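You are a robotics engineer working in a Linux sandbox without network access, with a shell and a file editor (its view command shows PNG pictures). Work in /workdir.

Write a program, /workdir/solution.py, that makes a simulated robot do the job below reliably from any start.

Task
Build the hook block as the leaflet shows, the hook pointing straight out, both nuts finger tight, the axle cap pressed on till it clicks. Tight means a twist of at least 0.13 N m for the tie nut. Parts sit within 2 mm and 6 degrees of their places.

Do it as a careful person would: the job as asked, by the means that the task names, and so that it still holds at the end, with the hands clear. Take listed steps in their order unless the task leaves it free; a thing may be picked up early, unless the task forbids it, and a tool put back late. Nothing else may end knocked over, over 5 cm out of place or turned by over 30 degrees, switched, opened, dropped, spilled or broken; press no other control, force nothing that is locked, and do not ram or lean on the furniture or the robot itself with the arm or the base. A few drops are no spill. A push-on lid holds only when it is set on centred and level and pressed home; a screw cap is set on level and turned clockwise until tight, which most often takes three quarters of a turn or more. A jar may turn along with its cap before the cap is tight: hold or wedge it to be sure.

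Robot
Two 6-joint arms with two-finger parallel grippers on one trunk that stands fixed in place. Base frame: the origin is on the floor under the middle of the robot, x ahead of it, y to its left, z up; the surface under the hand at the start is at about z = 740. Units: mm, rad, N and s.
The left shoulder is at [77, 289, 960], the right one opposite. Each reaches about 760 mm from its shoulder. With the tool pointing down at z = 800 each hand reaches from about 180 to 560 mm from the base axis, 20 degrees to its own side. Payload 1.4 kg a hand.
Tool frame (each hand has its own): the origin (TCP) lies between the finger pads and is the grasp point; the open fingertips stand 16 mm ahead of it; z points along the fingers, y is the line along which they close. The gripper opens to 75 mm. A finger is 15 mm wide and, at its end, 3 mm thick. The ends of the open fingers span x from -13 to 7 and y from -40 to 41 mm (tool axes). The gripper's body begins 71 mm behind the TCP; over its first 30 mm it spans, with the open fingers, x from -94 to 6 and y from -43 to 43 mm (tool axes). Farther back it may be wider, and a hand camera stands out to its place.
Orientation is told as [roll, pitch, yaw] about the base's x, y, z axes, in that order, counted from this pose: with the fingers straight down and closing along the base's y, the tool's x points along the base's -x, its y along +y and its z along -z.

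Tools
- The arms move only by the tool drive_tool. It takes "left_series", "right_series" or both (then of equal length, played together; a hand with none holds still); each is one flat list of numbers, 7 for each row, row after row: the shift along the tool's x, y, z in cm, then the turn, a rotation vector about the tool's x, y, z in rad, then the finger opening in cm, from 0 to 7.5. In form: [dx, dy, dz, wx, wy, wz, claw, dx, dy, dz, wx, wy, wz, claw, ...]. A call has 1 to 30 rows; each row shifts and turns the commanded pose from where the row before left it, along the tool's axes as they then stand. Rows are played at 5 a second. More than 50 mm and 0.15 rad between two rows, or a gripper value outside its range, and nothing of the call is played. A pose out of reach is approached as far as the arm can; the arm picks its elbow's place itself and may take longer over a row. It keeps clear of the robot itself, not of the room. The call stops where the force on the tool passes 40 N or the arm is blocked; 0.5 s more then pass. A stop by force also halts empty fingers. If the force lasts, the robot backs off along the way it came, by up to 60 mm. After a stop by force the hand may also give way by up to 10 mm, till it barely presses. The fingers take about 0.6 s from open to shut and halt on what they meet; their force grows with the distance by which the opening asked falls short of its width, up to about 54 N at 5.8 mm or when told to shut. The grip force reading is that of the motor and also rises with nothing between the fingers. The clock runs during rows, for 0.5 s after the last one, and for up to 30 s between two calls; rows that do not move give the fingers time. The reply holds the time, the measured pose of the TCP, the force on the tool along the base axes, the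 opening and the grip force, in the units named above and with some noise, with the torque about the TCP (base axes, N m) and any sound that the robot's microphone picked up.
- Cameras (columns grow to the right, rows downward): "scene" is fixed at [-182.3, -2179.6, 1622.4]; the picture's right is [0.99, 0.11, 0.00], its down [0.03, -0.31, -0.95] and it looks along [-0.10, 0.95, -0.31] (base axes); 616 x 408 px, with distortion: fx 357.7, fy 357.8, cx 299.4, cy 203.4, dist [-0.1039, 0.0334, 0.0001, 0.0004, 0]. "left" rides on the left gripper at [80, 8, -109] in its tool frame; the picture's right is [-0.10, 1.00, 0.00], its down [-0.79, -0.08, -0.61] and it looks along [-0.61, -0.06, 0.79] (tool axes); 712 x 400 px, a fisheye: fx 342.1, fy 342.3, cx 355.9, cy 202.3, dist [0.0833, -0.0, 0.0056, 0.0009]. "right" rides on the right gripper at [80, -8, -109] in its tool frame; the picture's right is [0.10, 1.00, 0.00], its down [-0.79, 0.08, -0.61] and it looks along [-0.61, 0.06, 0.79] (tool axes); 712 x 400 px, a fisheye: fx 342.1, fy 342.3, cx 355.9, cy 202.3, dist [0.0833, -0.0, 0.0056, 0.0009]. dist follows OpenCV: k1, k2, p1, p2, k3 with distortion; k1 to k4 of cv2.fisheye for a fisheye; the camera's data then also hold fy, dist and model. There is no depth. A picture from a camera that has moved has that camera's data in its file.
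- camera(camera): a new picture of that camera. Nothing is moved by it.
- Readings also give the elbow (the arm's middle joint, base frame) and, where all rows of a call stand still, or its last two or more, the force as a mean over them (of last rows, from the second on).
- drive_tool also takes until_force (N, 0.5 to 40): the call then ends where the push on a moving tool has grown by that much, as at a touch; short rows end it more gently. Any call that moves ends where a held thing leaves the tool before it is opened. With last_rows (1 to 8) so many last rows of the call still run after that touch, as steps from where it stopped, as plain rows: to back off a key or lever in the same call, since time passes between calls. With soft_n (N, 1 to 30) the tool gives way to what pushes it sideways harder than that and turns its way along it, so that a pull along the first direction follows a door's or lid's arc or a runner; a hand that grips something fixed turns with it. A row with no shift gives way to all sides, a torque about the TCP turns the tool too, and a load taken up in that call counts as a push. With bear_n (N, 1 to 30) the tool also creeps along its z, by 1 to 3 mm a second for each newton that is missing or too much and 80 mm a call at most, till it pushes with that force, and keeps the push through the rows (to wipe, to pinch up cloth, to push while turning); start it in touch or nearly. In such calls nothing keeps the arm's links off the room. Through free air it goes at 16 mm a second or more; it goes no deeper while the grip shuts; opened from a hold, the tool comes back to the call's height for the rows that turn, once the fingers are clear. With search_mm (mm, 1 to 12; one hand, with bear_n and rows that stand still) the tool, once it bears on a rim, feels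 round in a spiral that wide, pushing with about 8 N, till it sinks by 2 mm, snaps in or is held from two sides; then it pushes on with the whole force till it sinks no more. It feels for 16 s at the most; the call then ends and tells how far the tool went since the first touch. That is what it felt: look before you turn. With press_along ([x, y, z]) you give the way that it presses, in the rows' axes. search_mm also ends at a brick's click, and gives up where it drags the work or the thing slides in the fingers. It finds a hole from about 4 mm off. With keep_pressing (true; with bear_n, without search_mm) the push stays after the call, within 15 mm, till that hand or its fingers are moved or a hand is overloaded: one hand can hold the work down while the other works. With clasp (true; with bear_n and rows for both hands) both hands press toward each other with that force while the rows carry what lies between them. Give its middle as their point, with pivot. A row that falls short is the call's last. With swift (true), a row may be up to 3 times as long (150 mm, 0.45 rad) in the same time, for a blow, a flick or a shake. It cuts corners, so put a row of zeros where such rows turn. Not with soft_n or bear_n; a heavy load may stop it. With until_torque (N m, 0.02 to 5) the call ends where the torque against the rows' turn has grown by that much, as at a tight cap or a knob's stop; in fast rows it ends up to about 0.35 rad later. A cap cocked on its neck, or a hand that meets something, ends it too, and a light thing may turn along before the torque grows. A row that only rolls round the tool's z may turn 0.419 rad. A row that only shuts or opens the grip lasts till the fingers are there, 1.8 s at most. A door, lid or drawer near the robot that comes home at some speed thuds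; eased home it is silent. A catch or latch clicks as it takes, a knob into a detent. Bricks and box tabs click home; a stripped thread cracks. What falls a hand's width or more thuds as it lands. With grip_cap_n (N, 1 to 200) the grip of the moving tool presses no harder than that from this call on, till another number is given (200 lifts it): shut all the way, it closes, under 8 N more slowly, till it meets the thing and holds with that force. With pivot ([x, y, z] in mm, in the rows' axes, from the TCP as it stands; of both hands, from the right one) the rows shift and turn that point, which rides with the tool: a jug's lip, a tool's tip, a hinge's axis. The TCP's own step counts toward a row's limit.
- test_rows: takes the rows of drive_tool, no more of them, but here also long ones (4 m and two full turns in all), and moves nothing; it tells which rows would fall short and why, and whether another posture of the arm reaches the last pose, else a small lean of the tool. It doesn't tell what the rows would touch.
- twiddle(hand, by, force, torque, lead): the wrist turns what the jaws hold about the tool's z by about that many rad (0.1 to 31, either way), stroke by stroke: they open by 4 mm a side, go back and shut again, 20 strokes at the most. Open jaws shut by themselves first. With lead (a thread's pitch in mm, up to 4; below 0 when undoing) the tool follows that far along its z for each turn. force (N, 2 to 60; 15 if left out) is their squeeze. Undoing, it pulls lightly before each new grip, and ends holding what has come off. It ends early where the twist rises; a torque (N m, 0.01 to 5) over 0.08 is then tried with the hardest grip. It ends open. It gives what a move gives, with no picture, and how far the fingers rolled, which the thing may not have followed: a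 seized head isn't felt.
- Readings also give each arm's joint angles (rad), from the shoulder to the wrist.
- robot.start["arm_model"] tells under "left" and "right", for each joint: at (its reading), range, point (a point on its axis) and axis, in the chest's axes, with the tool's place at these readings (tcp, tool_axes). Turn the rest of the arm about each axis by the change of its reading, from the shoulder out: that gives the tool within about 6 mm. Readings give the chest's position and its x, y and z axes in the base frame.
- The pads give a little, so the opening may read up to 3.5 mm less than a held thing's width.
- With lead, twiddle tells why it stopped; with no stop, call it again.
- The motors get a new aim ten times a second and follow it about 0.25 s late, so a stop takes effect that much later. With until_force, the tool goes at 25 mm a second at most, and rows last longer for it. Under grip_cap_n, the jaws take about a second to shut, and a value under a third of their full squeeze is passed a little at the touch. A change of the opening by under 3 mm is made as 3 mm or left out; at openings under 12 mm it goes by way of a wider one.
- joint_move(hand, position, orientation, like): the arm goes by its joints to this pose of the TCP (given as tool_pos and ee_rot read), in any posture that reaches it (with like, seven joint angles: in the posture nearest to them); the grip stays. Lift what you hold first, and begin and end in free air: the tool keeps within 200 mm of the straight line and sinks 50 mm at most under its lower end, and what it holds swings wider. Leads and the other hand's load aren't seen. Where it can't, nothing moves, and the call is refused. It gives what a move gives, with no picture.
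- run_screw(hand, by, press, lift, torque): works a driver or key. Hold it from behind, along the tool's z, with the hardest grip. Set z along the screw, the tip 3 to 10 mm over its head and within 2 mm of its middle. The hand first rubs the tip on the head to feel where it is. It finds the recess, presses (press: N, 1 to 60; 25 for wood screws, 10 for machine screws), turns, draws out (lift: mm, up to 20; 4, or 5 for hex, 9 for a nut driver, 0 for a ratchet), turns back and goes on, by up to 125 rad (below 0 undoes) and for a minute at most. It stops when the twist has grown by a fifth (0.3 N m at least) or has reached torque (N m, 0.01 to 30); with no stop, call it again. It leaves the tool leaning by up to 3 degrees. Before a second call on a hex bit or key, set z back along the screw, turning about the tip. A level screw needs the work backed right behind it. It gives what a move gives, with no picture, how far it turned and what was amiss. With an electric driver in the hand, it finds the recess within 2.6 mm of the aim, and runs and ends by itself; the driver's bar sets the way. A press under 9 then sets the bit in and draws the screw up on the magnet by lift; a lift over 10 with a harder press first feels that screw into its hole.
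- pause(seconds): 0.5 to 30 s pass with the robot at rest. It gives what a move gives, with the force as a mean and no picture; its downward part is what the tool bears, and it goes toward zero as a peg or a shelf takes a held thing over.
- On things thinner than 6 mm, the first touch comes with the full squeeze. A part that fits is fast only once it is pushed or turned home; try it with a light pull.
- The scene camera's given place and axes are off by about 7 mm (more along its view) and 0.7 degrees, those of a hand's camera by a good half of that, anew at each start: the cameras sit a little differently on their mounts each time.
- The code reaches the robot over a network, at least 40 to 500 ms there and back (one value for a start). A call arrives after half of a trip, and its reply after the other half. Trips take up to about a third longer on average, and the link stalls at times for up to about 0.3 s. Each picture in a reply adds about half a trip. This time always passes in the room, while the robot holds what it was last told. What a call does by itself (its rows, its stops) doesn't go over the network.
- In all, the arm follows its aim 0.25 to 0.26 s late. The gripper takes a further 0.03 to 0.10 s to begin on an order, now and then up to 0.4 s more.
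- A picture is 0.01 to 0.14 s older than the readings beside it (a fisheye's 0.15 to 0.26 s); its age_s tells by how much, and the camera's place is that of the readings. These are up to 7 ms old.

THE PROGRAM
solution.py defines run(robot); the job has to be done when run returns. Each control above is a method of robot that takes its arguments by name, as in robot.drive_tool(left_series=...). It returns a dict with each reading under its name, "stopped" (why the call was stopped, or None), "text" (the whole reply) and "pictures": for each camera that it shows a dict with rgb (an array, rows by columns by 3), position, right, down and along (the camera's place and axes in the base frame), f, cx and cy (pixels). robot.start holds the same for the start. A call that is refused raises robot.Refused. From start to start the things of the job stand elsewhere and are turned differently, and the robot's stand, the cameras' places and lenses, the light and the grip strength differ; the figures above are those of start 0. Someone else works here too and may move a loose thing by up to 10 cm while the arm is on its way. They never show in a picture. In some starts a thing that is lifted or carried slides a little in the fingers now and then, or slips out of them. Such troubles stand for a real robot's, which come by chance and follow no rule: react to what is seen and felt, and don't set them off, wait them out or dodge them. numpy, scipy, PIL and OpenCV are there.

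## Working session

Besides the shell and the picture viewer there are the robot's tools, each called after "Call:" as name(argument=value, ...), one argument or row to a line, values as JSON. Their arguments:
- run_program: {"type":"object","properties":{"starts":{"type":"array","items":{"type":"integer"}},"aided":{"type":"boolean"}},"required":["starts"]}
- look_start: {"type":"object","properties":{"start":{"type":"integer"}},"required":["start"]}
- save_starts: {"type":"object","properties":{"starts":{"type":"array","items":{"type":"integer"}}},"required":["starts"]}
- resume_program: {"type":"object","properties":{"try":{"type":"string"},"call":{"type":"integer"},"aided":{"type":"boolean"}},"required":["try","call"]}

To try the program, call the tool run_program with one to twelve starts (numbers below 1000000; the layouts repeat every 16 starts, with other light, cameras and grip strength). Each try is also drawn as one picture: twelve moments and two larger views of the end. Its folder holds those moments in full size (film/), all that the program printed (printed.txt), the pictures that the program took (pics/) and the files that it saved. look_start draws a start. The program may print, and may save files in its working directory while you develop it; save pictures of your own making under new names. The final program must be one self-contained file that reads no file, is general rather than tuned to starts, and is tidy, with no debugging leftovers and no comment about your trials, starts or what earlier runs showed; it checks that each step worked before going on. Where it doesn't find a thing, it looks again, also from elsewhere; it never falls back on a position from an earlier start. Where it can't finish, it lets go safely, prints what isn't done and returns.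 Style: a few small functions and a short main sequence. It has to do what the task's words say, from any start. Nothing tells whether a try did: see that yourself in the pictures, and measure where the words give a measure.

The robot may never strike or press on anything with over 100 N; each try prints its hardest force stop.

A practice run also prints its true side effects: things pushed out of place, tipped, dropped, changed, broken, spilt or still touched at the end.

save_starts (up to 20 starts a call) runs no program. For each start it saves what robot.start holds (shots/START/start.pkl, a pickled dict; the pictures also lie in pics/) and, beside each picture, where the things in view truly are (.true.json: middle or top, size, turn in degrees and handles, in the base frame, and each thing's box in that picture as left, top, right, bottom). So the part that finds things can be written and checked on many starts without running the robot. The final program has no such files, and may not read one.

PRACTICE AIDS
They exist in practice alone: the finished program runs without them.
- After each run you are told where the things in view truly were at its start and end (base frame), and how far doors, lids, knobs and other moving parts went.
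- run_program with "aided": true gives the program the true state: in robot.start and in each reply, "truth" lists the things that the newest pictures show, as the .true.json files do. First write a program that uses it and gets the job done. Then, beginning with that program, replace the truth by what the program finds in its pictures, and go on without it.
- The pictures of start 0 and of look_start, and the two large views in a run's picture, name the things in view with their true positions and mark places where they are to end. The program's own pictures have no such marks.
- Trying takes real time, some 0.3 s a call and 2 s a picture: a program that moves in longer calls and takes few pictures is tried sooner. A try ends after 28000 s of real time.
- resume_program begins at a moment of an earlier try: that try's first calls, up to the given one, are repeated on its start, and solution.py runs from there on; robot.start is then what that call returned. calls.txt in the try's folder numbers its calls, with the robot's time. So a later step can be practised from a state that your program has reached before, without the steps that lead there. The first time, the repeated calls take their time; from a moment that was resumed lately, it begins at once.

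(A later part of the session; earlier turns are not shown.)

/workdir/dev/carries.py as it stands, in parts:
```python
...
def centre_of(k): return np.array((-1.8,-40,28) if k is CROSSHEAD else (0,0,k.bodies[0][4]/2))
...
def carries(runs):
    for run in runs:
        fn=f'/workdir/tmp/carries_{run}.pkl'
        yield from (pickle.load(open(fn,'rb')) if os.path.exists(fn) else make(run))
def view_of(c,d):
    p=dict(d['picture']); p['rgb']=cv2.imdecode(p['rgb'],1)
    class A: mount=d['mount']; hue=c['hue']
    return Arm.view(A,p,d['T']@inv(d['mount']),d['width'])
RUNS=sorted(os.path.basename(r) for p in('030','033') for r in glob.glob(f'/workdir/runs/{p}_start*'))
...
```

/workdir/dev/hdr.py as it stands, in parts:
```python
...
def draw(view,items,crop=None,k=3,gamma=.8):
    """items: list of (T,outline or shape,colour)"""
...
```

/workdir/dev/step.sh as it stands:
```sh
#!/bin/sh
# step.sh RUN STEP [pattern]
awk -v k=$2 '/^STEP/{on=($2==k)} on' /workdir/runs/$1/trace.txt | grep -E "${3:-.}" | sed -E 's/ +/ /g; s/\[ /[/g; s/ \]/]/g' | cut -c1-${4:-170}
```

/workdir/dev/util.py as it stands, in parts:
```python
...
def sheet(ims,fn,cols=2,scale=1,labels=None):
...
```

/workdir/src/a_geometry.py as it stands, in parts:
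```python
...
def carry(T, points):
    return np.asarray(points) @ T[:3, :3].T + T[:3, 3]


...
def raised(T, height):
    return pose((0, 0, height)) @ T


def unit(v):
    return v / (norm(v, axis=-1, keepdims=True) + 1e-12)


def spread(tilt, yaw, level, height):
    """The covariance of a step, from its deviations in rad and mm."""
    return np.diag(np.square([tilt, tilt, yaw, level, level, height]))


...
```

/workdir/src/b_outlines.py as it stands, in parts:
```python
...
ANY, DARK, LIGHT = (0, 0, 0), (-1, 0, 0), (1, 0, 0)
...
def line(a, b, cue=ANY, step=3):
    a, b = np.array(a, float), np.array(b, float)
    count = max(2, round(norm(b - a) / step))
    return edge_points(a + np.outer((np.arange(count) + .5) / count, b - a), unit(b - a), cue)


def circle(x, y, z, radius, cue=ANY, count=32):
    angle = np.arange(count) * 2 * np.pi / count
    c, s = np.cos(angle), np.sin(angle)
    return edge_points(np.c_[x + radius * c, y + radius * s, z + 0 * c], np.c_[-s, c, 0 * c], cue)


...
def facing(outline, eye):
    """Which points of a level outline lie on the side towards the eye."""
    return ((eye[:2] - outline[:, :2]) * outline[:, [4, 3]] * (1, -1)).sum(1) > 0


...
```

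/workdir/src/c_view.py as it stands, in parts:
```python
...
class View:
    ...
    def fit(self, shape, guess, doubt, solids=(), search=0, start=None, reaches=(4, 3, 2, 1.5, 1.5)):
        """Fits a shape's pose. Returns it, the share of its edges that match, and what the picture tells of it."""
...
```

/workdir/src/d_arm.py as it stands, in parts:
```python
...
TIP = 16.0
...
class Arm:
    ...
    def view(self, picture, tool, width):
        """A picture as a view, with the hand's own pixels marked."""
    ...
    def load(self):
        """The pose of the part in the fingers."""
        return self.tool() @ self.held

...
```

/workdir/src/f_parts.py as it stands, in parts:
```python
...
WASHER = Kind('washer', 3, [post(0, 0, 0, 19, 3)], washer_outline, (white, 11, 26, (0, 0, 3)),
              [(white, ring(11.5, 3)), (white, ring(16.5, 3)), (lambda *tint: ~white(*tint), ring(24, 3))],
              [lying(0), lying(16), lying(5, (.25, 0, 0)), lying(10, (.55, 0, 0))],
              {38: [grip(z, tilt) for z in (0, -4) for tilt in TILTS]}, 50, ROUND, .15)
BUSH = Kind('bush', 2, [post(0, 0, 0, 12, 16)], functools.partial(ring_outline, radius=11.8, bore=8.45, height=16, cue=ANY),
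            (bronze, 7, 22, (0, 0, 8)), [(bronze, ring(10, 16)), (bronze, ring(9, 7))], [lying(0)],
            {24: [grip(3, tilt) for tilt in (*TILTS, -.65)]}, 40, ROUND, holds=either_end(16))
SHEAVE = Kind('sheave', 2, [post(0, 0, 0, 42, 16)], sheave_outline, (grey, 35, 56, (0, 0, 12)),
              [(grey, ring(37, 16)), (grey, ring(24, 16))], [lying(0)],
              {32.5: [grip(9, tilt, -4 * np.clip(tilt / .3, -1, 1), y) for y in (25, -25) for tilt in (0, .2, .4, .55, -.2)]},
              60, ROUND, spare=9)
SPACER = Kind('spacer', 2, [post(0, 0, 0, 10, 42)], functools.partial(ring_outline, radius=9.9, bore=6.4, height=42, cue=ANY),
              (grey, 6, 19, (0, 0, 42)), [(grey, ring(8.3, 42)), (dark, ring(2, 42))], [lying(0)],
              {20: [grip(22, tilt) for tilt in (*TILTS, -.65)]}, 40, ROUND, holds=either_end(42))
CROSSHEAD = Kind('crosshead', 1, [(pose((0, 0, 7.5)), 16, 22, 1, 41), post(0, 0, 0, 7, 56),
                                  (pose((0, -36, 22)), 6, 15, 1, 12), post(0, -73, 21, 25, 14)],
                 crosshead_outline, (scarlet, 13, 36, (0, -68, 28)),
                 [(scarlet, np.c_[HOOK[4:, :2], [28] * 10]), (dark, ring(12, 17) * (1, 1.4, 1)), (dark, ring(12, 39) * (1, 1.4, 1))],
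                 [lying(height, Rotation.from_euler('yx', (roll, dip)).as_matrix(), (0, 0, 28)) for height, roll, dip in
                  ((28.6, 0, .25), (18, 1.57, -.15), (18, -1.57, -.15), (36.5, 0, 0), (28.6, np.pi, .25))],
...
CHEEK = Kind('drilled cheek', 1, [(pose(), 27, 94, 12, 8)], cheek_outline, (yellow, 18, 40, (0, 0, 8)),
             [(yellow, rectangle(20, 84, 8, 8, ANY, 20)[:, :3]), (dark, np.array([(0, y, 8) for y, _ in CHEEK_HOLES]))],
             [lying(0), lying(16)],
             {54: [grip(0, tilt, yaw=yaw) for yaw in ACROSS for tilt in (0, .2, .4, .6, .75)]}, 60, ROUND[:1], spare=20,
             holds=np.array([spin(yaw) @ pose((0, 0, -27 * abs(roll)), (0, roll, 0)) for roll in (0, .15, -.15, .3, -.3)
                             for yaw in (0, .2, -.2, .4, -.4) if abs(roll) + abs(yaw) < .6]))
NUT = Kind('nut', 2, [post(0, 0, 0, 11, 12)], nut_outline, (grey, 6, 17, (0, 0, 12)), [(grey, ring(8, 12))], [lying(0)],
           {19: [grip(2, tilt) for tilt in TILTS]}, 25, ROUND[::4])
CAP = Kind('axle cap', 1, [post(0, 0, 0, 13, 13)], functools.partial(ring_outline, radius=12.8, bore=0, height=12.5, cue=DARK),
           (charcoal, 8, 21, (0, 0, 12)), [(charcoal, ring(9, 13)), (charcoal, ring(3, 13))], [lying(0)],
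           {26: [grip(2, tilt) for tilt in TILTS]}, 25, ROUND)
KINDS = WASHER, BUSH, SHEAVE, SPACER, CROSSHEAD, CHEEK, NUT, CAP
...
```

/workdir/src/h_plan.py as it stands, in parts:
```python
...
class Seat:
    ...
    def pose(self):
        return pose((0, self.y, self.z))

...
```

```bash
cd /workdir && cp -r src tmp/src_ctx6 && cat > dev/t_w2.py <<'E'
exec(open('/workdir/dev/carries.py').read().split("if __name__")[0])
from multiprocessing import Pool
SWAY={WASHER:.05,SHEAVE:.08,CROSSHEAD:.2,CHEEK:.05}
def nut_outline2(eye):
    corners=circle(0,0,11.5,10.9,count=6)[:,:3]
    top=np.vstack([line(a,b,ANY,2) for a,b in zip(corners,np.roll(corners,-1,0))])
    bottom=top[facing(top,eye)]-np.r_[0,0,11,[0]*6]
    return np.vstack([top,bottom[:len(bottom)*(norm(eye)<162)],circle(0,0,11.7,6.3,ANY if norm(eye)<162 else DARK,24)])
exec(open('dev/w2_opts.py').read())
def watch2(A,view):
    kind,tool=A.kind,view.T@inv(view.mount); sway=SWAY.get(kind,.01)
    lever=np.eye(6); lever[3:,:3]=np.cross(np.eye(3),tool[:3,:3]@(A.taken[:3,3]-(0,0,TIP-4))).T
    doubt=lever@spread(sway,.04,.3+5*sway,2)@lever.T
    stayed=view.fit(kind.outline,tool@A.taken,doubt,start=tool@A.held)
    sw=[pose((0,0,TIP-4),k*sway*ax)@pose((0,0,4-TIP)) for ax in np.eye(3)[:2] for k in range(-3,4)] if sway>.01 else [np.eye(4)]
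    slid=max((view.fit(kind.outline,tool@s@A.taken,doubt,search=15) for s in sw),key=lambda f:f[1])
    use=stayed[1]<.8*A.match and slid[1]>stayed[1]+.08 or slid[1]>stayed[1]+.2
    T,m,_=slid if use else stayed
    if m>.45*A.match: A.held=inv(tool)@T
    return tool@A.held,stayed[1],slid[1],use
def one(c):
    k=KINDS[c['kind']]; V=c['views']
    class A: kind=k
    d=V[0]; v=view_of(c,d); v.mount=d['mount']; tool=d['T']@inv(d['mount']); taken=c['taken']
    z=[(d['truth']['at']-carry(d['T']@inv(d['mount'])@taken,centre_of(k)))[2] for d in V[1:4] if d['tag'] in('align','insert') and d['truth'] and d['truth']['tilt']%180<5]
    small=k in(WASHER,BUSH,NUT,CAP)
    if small and not z: return None
    T=tool@taken
    if small: T=raised(T,np.median(z))
    T,A.match,_=v.fit(k.outline,T,spread(.012 if small or k is SPACER else .08,.04,3,.4 if small else 1.5),search=12)
    A.taken=A.held=inv(tool)@T; out=[]
    for d in V[1:]:
        v=view_of(c,d); v.mount=d['mount']; T,s0,s1,use=watch2(A,v)
        if d['truth']:
            x=d['truth']['at']-carry(T,centre_of(k)); h=unit(v.T[:3,2]*(1,1,0)); tt=min(d['truth']['tilt'],180-d['truth']['tilt'])
            out.append((d['tag'][0],d['n'],-x@h,x@np.cross((0,0,1),h),x[2],tt,np.degrees(np.arccos(abs(T[2,2]).clip(0,1))),s0/A.match,s1/A.match,use))
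    return k.name,c['run'][1:3]+c['run'][9:],A.match,out
cv2.setNumThreads(1)
K=eval(sys.argv[1]); C=sorted([c for c in carries(RUNS) if KINDS[c['kind']] in K],key=lambda c:c['kind'])
R=[r for r in Pool(2).map(one,C) if r]
for k in K:
    S=[r for r in R if r[0]==k.name]; E=np.array([np.median([o[2:5] for o in r[3] if o[0] in'ai'][:3],0) for r in S if any(o[0] in 'ai' for o in r[3])])
    print(k.name,len(E),'mean',E.mean(0),'sd',E.std(0),'ref match',np.percentile([r[2] for r in S],[0,20,50]),'ratio air',np.percentile([o[7] for r in S for o in r[3] if o[0] in 'a'],[0,5,20,50]),'enter',np.percentile([o[7] for r in S for o in r[3] if o[0] in 'e'],[0,20,50]))
    for r in S:
        B=[o for o in r[3] if o[0]!='s' and (np.hypot(o[2],o[3])>(1.4 if o[0]!='e' else 3) or abs(o[5]-o[6])>4 or o[9] or o[7]<.55)]
        if B: print('   ',r[1],'%.2f'%r[2],len(r[3]),' '.join('%s%d(%.1f,%.1f,%.1f %d/%.0f %.2f %.2f%s)'%(*o[:9],'*'*int(o[9])) for o in B[:3]))
E
echo "" > dev/w2_opts.py; time python3 dev/t_w2.py "[WASHER,BUSH,SPACER,NUT,CAP]"
```

```text
washer 31 mean [ 0.25 -0.1   0.22] sd [0.63 0.29 0.48] ref match [0.39 0.52 0.59] ratio air [0.44 0.85 0.98 1.12] enter [0.27 0.83 1.07]
    3013 0.58 8 i54(2.1,0.5,1.3 1/2 0.78 1.02*) a59(1.7,-0.3,2.3 2/1 1.03 1.06) a64(2.3,-0.1,1.9 2/1 1.04 1.07)
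    305 0.58 5 a179(-1.6,-0.8,0.2 3/2 1.19 1.19) i192(-0.7,-1.7,0.2 1/2 1.22 1.21)
    307 0.64 12 i264(-2.3,-0.9,1.9 0/0 1.21 1.22)
    307 0.58 8 i429(0.1,1.7,1.9 0/1 1.14 1.15)
    338 0.44 6 a51(2.3,0.6,1.0 2/4 1.31 1.56) a56(1.9,0.6,1.6 1/2 1.30 1.70) a59(1.9,-0.1,1.9 1/1 1.62 1.64)
    338 0.63 11 e271(-0.4,-0.3,-0.8 13/7 0.39 0.61*) e273(0.5,2.1,-0.1 19/6 0.37 0.46) a276(-0.7,-0.2,-0.6 1/10 0.44 0.67*)
bush 22 mean [-0.23 -0.01  0.1 ] sd [0.48 0.38 0.26] ref match [0.28 0.43 0.49] ratio air [0.76 0.79 0.88 1.03] enter [0.64 0.93 1.13]
    301 0.55 3 i88(1.2,1.2,0.1 1/1 1.10 1.09)
    305 0.64 5 i231(0.7,1.6,-0.1 2/1 0.95 0.95)
    338 0.53 5 a176(-1.7,0.4,-0.2 2/1 1.04 0.98) a181(-1.6,-0.0,-0.2 2/1 0.93 0.94) a186(-1.4,0.8,0.3 2/2 0.85 0.91)
spacer 15 mean [ 0.08 -0.18  0.24] sd [0.78 0.52 1.07] ref match [0.04 0.58 0.69] ratio air [0.62 0.75 0.81 0.93] enter [0.76 0.8  0.99]
    3011 0.69 4 i279(1.4,0.7,0.9 1/0 0.91 0.91)
    3011 0.57 5 a319(2.2,-0.8,0.1 2/1 0.93 0.91) i327(2.3,-0.7,0.6 1/1 0.87 0.87)
    3013 0.75 5 a457(-1.4,-0.8,-0.4 1/1 0.80 0.77) a462(-1.2,-0.9,-0.7 0/1 0.76 0.74)
    307 0.82 13 i479(-1.4,0.2,0.8 0/0 0.95 0.93)
    3311 0.70 5 a283(1.6,0.5,1.6 1/0 0.86 0.85) a293(1.1,0.8,1.3 0/0 0.96 0.96)
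    3311 0.65 5 a321(-1.9,-0.3,0.1 0/0 0.85 0.88) a326(-1.5,-0.2,-0.0 1/1 0.62 0.66)
    334 0.04 4 a345(0.5,-1.8,-2.8 2/1 0.83 7.35*) a354(-0.2,-1.6,-2.3 1/1 7.17 1.90)
nut 9 mean [-0.18 -0.41  0.21] sd [0.79 1.03 0.82] ref match [0.28 0.42 0.44] ratio air [0.45 0.55 0.71 0.87] enter [0.45 0.93 1.07]
    3013 0.49 6 i690(2.5,-0.7,2.5 1/0 0.46 0.81*) i713(1.3,0.9,0.9 0/8 0.50 0.58)
    332 0.46 8 a621(-0.3,0.1,-0.1 0/0 0.45 0.52) a627(-1.0,-0.2,0.5 2/1 0.53 0.57)
    332 0.28 4 a664(-0.0,-3.5,-0.7 4/4 0.62 0.86) a669(-0.1,-3.3,-1.4 5/5 1.07 0.98) a674(0.0,-3.0,-0.9 5/5 0.90 0.59)
    337 0.63 4 e422(-1.4,-1.8,3.4 6/7 0.45 0.39)Traceback (most recent call last):
  File "/workdir/dev/t_w2.py", line 43, in <module>
    print(k.name,len(E),'mean',E.mean(0),'sd',E.std(0),'ref match',np.percentile([r[2] for r in S],[0,20,50]),'ratio air',np.percentile([o[7] for r in S for o in r[3] if o[0] in 'a'],[0,5,20,50]),'enter',np.percentile([o[7] for r in S for o in r[3] if o[0] in 'e'],[0,20,50]))
                                                                                                                                                                                                            ~~~~~~~~~~~~~^^^^^^^^^^^^^^^^^^^^^^^^^^^^^^^^^^^^^^^^^^^^^^^^^^^^^^^^^^
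    return _quantile_unchecked(
        a, q, axis, out, overwrite_input, method, keepdims, weights)
    return _ureduce(a,
                    func=_quantile_ureduce_func,
    ...<5 lines>...
                    overwrite_input=overwrite_input,
                    method=method)
    r = func(a, **kwargs)
    result = _quantile(arr,
                       quantiles=q,
    ...<2 lines>...
                       out=out,
                       weights=wgt)
    slices_having_nans = np.isnan(arr[-1, ...])
                                  ~~~^^^^^^^^^
IndexError: index -1 is out of bounds for axis 0 with size 0

real	0m16.009s
user	0m29.559s
sys	0m0.720s
```

```bash
cd /workdir && python3 - <<'E'
s=open('dev/t_w2.py').read()
s=s.replace("A.taken=A.held=inv(tool)@T; out=[]","A.taken=A.held=inv(tool)@T; out=[]; name=c['run'][1:3]+c['run'][9:]; ims=[]\n    if (name,d['n']) in SHOW: ims.append((f'{name} {d[\"n\"]} ref {A.match:.2f}',draw(v,[(T,k.outline,(255,0,255))],crop=CROP,k=198/CROP)))")
s=s.replace("        if d['truth']:\n            x=d","        if (name,d['n']) in SHOW: ims.append((f'{name} {d[\"n\"]} {s0:.2f} {s1:.2f}',draw(v,[(T,k.outline,(255,0,255))],crop=CROP,k=198/CROP)))\n        if d['truth']:\n            x=d")
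s=s.replace("A.match,out\n","A.match,out,ims\n").replace("cv2.setNumThreads(1)","cv2.setNumThreads(1); SHOW=eval(sys.argv[2]) if len(sys.argv)>2 else []; CROP=int(sys.argv[3]) if len(sys.argv)>3 else 55")
s=s.replace("if o[0] in 'e'],[0,20,50])","if o[0] in 'e'] or [0],[0,20,50])")
s+="I=[i for r in R for i in r[4]]\nif I: sheet([i for _,i in I],'tmp/a.png',4,labels=[l for l,_ in I])\n"
open('dev/t_w2.py','w').write(s)
open('dev/w2_opts.py','w').write("NUT.outline=nut_outline2\n")
E
python3 dev/t_w2.py "[WASHER,SPACER,NUT,CAP]" "[('3013',52),('3013',59),('338',49),('338',56),('334',343),('334',345),('3311',317),('3311',321),('332',662),('332',669),('3013',688),('332',621)]" 62 | grep -A9 -E "^(nut|axle)"
```

```text
nut 9 mean [-0.08 -0.01  0.32] sd [0.76 0.17 0.76] ref match [0.41 0.48 0.58] ratio air [0.76 0.8  0.85 1.02] enter [0.5  0.68 0.72]
    3013 0.55 6 i690(2.7,-0.5,2.2 1/0 0.68 0.81) a695(1.5,-0.1,1.0 0/0 0.84 0.81) i713(1.4,1.0,2.1 0/8 0.60 0.59)
    332 0.58 4 e677(0.1,0.6,-1.2 0/5 0.68 0.70)
    337 0.68 4 e422(-0.8,-1.8,3.5 6/6 0.50 0.46)
axle cap 2 mean [0.15 0.26 0.25] sd [0.3  0.13 0.06] ref match [0.67 0.68 0.69] ratio air [0.91 0.91 0.92 0.94] enter [0. 0. 0.]
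```

View /workdir/tmp/a.png

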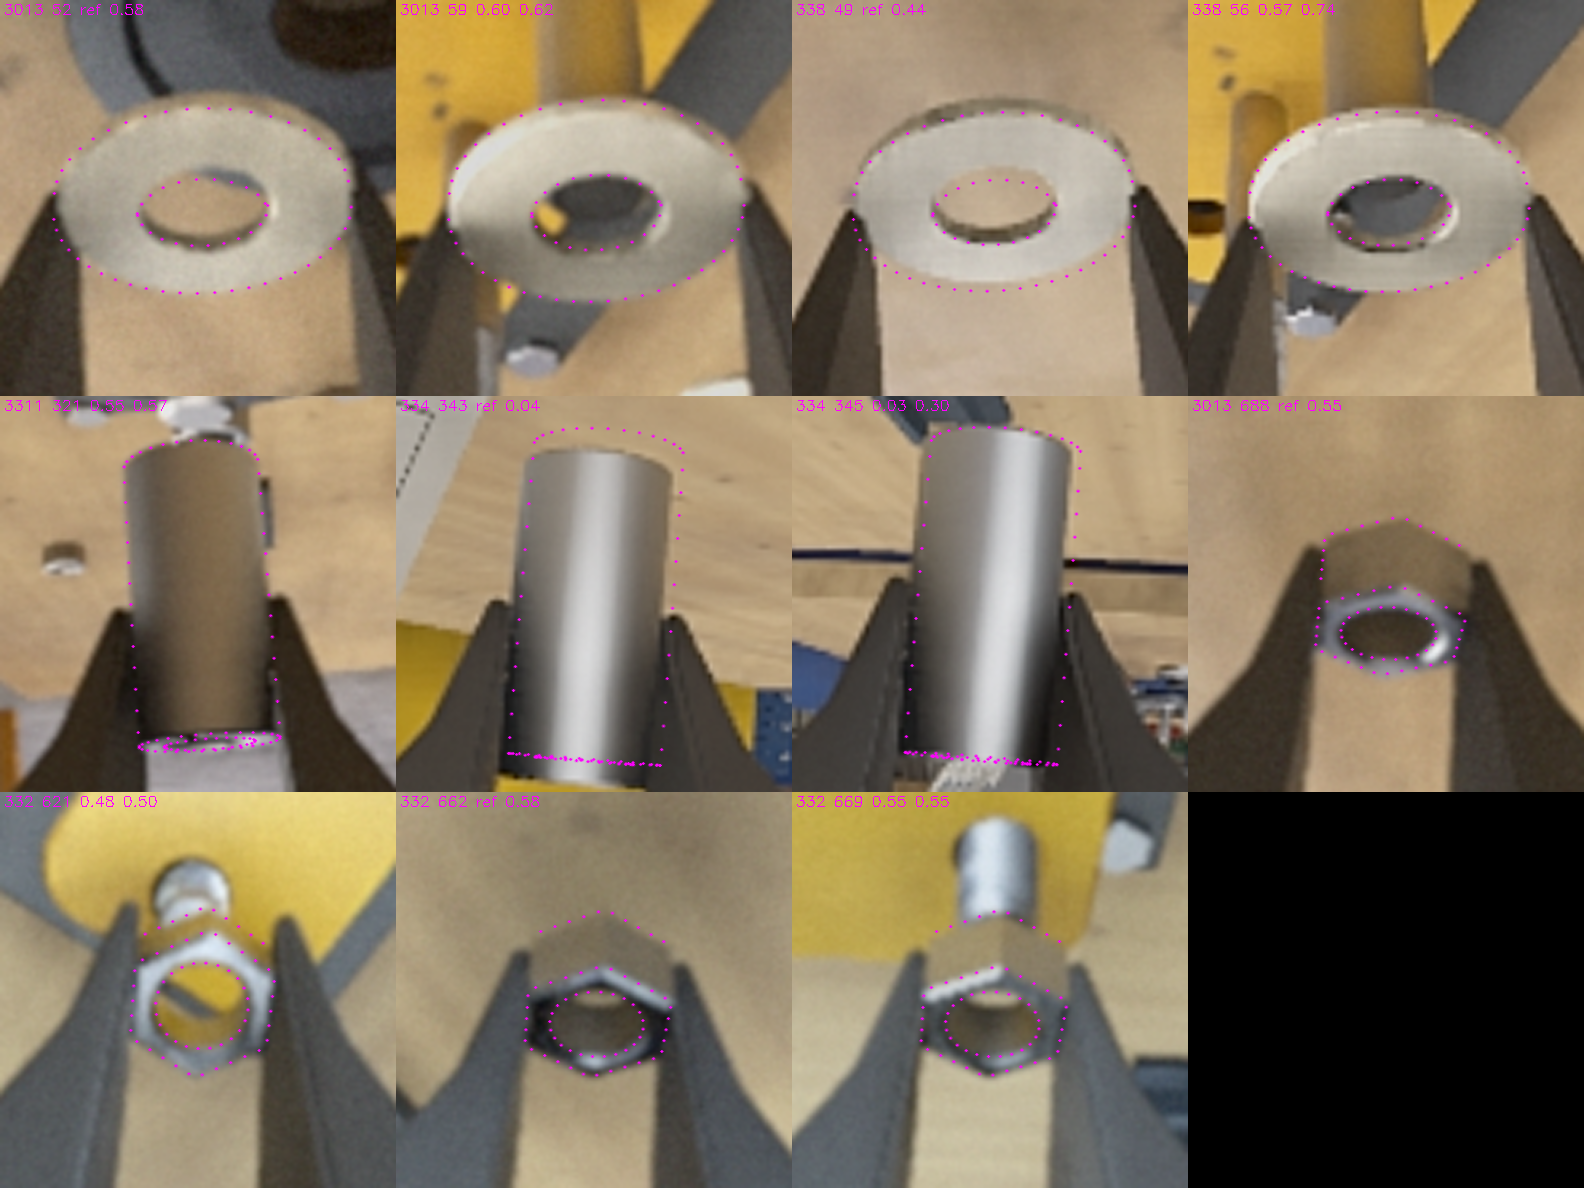

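```bash
cd /workdir && python3 - <<'E'
import pickle,numpy as np
LOG,VS=pickle.load(open('runs/033_start2/log.pkl','rb'))
t=0
for c in LOG:
    n,name,kw,r=c[1:]; dt=r.get('time',t)-t; t=r.get('time',t)
    if 520<=n<=541 or 41<=n<=70:
        s=kw.get('right_series') or kw.get('left_series') or []
        a=np.array(s).reshape(-1,7)
        print(n,name[:5],len(a),'%.1f'%dt,(a[:,:3].sum(0)*10).round(1) if len(a) else '',a[:,3:6].sum(0).round(2) if len(a) else '',a[-1,6] if len(a) else '',{k:v for k,v in kw.items() if 'series' not in k and k!='press_along'})
E
grep CHECK runs/033_start2/trace.txt | tr '\n' ' '; sh dev/step.sh 033_start2 12 twist 130
```

```text
41 drive 6 2.2 [ 7.6 -0.7 27. ] [0.   0.01 0.  ] 7.5 {}
42 camer 0 0.0    {'camera': 'left'}
43 drive 4 1.7 [ 2.3 -1.   3.8] [-0.01 -0.03  0.  ] 5.2 {}
44 drive 6 1.9 [ 6.8  0.3 17.7] [-0. -0.  0.] 5.2 {}
45 drive 6 1.8 [0. 0. 0.] [0. 0. 0.] 5.2 {'bear_n': 4}
46 drive 7 2.5 [0. 0. 0.] [0. 0. 0.] 0.0 {'grip_cap_n': 50}
47 drive 6 1.8 [-11.1   0.1 -28. ] [ 0. -0. -0.] 0.0 {}
48 camer 0 0.0    {'camera': 'left'}
49 drive 28 6.8 [ -95.  -394.3  -36. ] [ 0.66 -0.01  1.72] 0.0 {}
50 camer 0 0.0    {'camera': 'left'}
51 drive 5 2.0 [ 6.  -0.1 15.8] [ 0.01 -0.01 -0.  ] 0.0 {}
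52 drive 4 1.5 [-0.6 -0.8 -0.5] [ 0.   -0.01  0.  ] 0.0 {}
53 drive 4 1.4 [-1.4  1.3 -0.6] [-0.  0. -0.] 0.0 {}
54 drive 4 1.5 [ 1.9 -0.6  2. ] [0.   0.01 0.  ] 0.0 {}
55 camer 0 0.0    {'camera': 'left'}
56 drive 4 1.8 [ 0.6 -0.5 -0.1] [-0.01  0.    0.  ] 0.0 {}
57 drive 4 1.5 [-1.3  0.2 -0.9] [-0. -0.  0.] 0.0 {}
58 drive 4 1.5 [ 0.8 -0.1  0.6] [0. 0. 0.] 0.0 {}
59 drive 4 1.4 [ 1.1 -1.1 -0.2] [ 0. -0. -0.] 0.0 {}
60 camer 0 0.0    {'camera': 'left'}
61 drive 4 1.8 [-1.1 -0.6 -0.8] [ 0.   -0.   -0.01] 0.0 {}
62 drive 4 1.5 [-0.5  0.4  0.5] [ 0. -0.  0.] 0.0 {}
63 drive 4 1.5 [ 1.1 -0.6  0.9] [0. 0. 0.] 0.0 {}
64 drive 4 1.4 [-0.5  0.4 -0.5] [0. 0. 0.] 0.0 {}
65 camer 0 0.0    {'camera': 'left'}
66 drive 30 7.0 [2.7 0.2 6.3] [-0.  0. -0.] 0.0 {}
67 drive 5 1.7 [1.6 0.1 3.7] [-0.  0. -0.] 0.0 {}
68 camer 0 0.0    {'camera': 'left'}
69 drive 10 3.0 [14.2  0.8 33.8] [-0.  0. -0.] 0.0 {'until_force': 15}
70 drive 3 1.5 [0. 0. 0.] [0. 0. 0.] 5.2 {}
520 drive 4 1.5 [ 0.2 -0.4  1.7] [ 0.   -0.   -0.01] 3.6 {}
521 drive 4 1.4 [0.9 0.2 0. ] [-0. -0.  0.] 3.6 {}
522 drive 4 1.5 [-0.8 -0.7  0.3] [-0. -0.  0.] 3.6 {}
523 camer 0 0.0    {'camera': 'right'}
524 drive 7 3.2 [0. 0. 0.] [0. 0. 0.] 0.0 {'grip_cap_n': 32}
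525 drive 26 5.8 [-4.3 -2.5  1.1] [ 0.42 -0.02  2.05] 0.0 {'until_torque': 0.25}
526 drive 3 1.5 [0. 0. 0.] [0. 0. 0.] 3.6 {}
527 drive 21 5.1 [ 3.   1.1 -7.9] [-0.42  0.02 -2.05] 3.6 {}
528 drive 4 1.4 [ 0.2 -0.6  5.6] [-0.    0.   -0.01] 3.6 {}
529 drive 4 1.5 [ 0.2 -0.7  1.7] [-0.  0.  0.] 3.6 {}
530 drive 4 1.5 [ 0.5  0.8 -1.2] [ 0. -0. -0.] 3.6 {}
531 camer 0 0.0    {'camera': 'right'}
532 drive 7 3.2 [0. 0. 0.] [0. 0. 0.] 0.0 {'grip_cap_n': 32}
533 drive 26 5.8 [-4.6 -0.8  1.2] [ 0.41 -0.02  2.05] 0.0 {'until_torque': 0.25}
534 drive 3 1.5 [0. 0. 0.] [0. 0. 0.] 3.6 {}
535 drive 21 5.1 [ 2.1 -0.3 -6.5] [-0.42  0.02 -2.05] 3.6 {}
536 drive 4 1.4 [1.2 0.7 4.5] [-0.    0.01 -0.01] 3.6 {}
537 camer 0 0.0    {'camera': 'right'}
538 drive 7 3.2 [0. 0. 0.] [0. 0. 0.] 0.0 {'grip_cap_n': 32}
539 drive 26 5.9 [-4.1  0.1  1.2] [ 0.41 -0.02  2.05] 0.0 {'until_torque': 0.25}
540 drive 3 1.4 [0. 0. 0.] [0. 0. 0.] 3.6 {}
541 drive 21 5.1 [ 1.6  0.5 -5.7] [-0.41  0.01 -2.06] 3.6 {}
CHECKPOINT 0 call 38 CHECKPOINT 1 call 73 CHECKPOINT 2 call 101 CHECKPOINT 3 call 148 CHECKPOINT 4 call 191 CHECKPOINT 5 call 233 CHECKPOINT 6 call 275 CHECKPOINT 7 call 307 CHECKPOINT 8 call 332 CHECKPOINT 9 call 359 CHECKPOINT 10 call 408 CHECKPOINT 11 call 435 CHECKPOINT 12 call 607 CHECKPOINT 13 call 831 CHECKPOINT 14 call 957  twist #693 2.09/2.09 z 75.2 right tilt 0.00 q6 1.62 [1.1, -0.2, 6.1] 18.5 true-est [0. 0. 0.8] tilt 0/0
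 twist #700 2.08/2.09 z 74.8 right tilt 0.01 q6 1.61 [2.4, 1.5, 6.0] 18.5 true-est [-1. 0. 0.2] tilt 0/0
 twist #708 2.09/2.09 z 74.0 right tilt 0.19 q6 1.67 [-1.8, -1.7, 5.0] 18.5 true-est [-1. 0. 1.] tilt 0/0
 twist #714 2.08/2.09 z 73.4 right tilt 0.20 q6 1.68 [-1.3, -0.9, 1.1] 18.5 true-est [-1. 0. 0.6] tilt 0/0
 twist #721 2.09/2.09 z 72.7 right tilt 0.21 q6 1.67 [2.7, 2.1, 3.6] 18.5 true-est [-1. 0. 1.3] tilt 0/0
 twist #728 2.09/2.09 z 72.2 right tilt 0.21 q6 1.68 [-2.7, -1.6, 0.1] 18.5 true-est [0. 0. 0.8] tilt 0/0
 twist #735 2.09/2.09 z 71.7 right tilt 0.20 q6 1.65 [3.5, 2.4, 3.2] 18.5 true-est [-1. 0. 0.3] tilt 0/0
 twist #742 2.09/2.09 z 71.2 right tilt 0.19 q6 1.64 [-2.1, -0.7, 2.0] 18.5 true-est [0. 0. 0.8] tilt 0/0
 twist #748 2.08/2.09 z 70.6 right tilt 0.21 q6 1.64 [-5.8, -2.9, 0.0] 18.2 true-est [0. 0. 0.4] tilt 0/0
 twist #756 2.09/2.09 z 69.9 right tilt 0.20 q6 1.61 [-4.5, -2.8, 0.0] 18.5 true-est [0. 0. 1.1] tilt 0/0
 twist #762 2.08/2.09 z 69.4 right tilt 0.21 q6 1.60 [2.4, 1.2, 0.4] 18.5 true-est [0. 0. 0.6] tilt 0/0
 twist #771 2.09/2.09 z 69.0 right tilt 0.20 q6 1.61 [0.0, 0.4, 0.8] 18.4 true-est [0. 0. 0.] tilt 0/0
 twist #778 2.09/2.09 z 68.4 right tilt 0.20 q6 1.61 [3.1, 3.2, 0.5] 18.5 true-est [-1. 0. 0.6] tilt 0/0
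 twist #787 2.08/2.09 z 67.7 right tilt 0.19 q6 1.57 [-3.2, -2.1, 0.5] 18.5 true-est [-1. 0. 0.3] tilt 0/0
 twist #794 2.09/2.09 z 67.2 right tilt 0.00 q6 1.54 [3.7, 2.4, -0.2] 18.5 true-est [0. 0. 0.8] tilt 0/0
 twist #804 2.09/2.09 z 66.6 right tilt 0.00 q6 1.53 [1.3, 0.6, 0.1] 18.5 true-est [-1. 0. 0.4] tilt 0/0
 twist #811 2.09/2.09 z 66.0 right tilt 0.01 q6 1.51 [3.5, 1.7, 0.3] 18.5 true-est [-1. 0. 1.] tilt 0/0
 twist #820 2.09/2.09 z 65.4 right tilt 0.00 q6 1.52 [3.0, 1.6, 1.7] 18.5 true-est [0. 0. 0.6] tilt 0/0
 twist #828 0.31/2.09 z 65.4 right tilt 0.00 q6 -0.14 [-1.0, -2.2, 0.5] 18.5 STOP true-est [0. 0. 0.6] tilt 0/0
 twist #829 0.03/0.50 z 65.4 right tilt 0.00 q6 -0.11 [5.7, 4.5, 1.9] 18.5 STOP true-est [0. 0. 0.6] tilt 0/0
```

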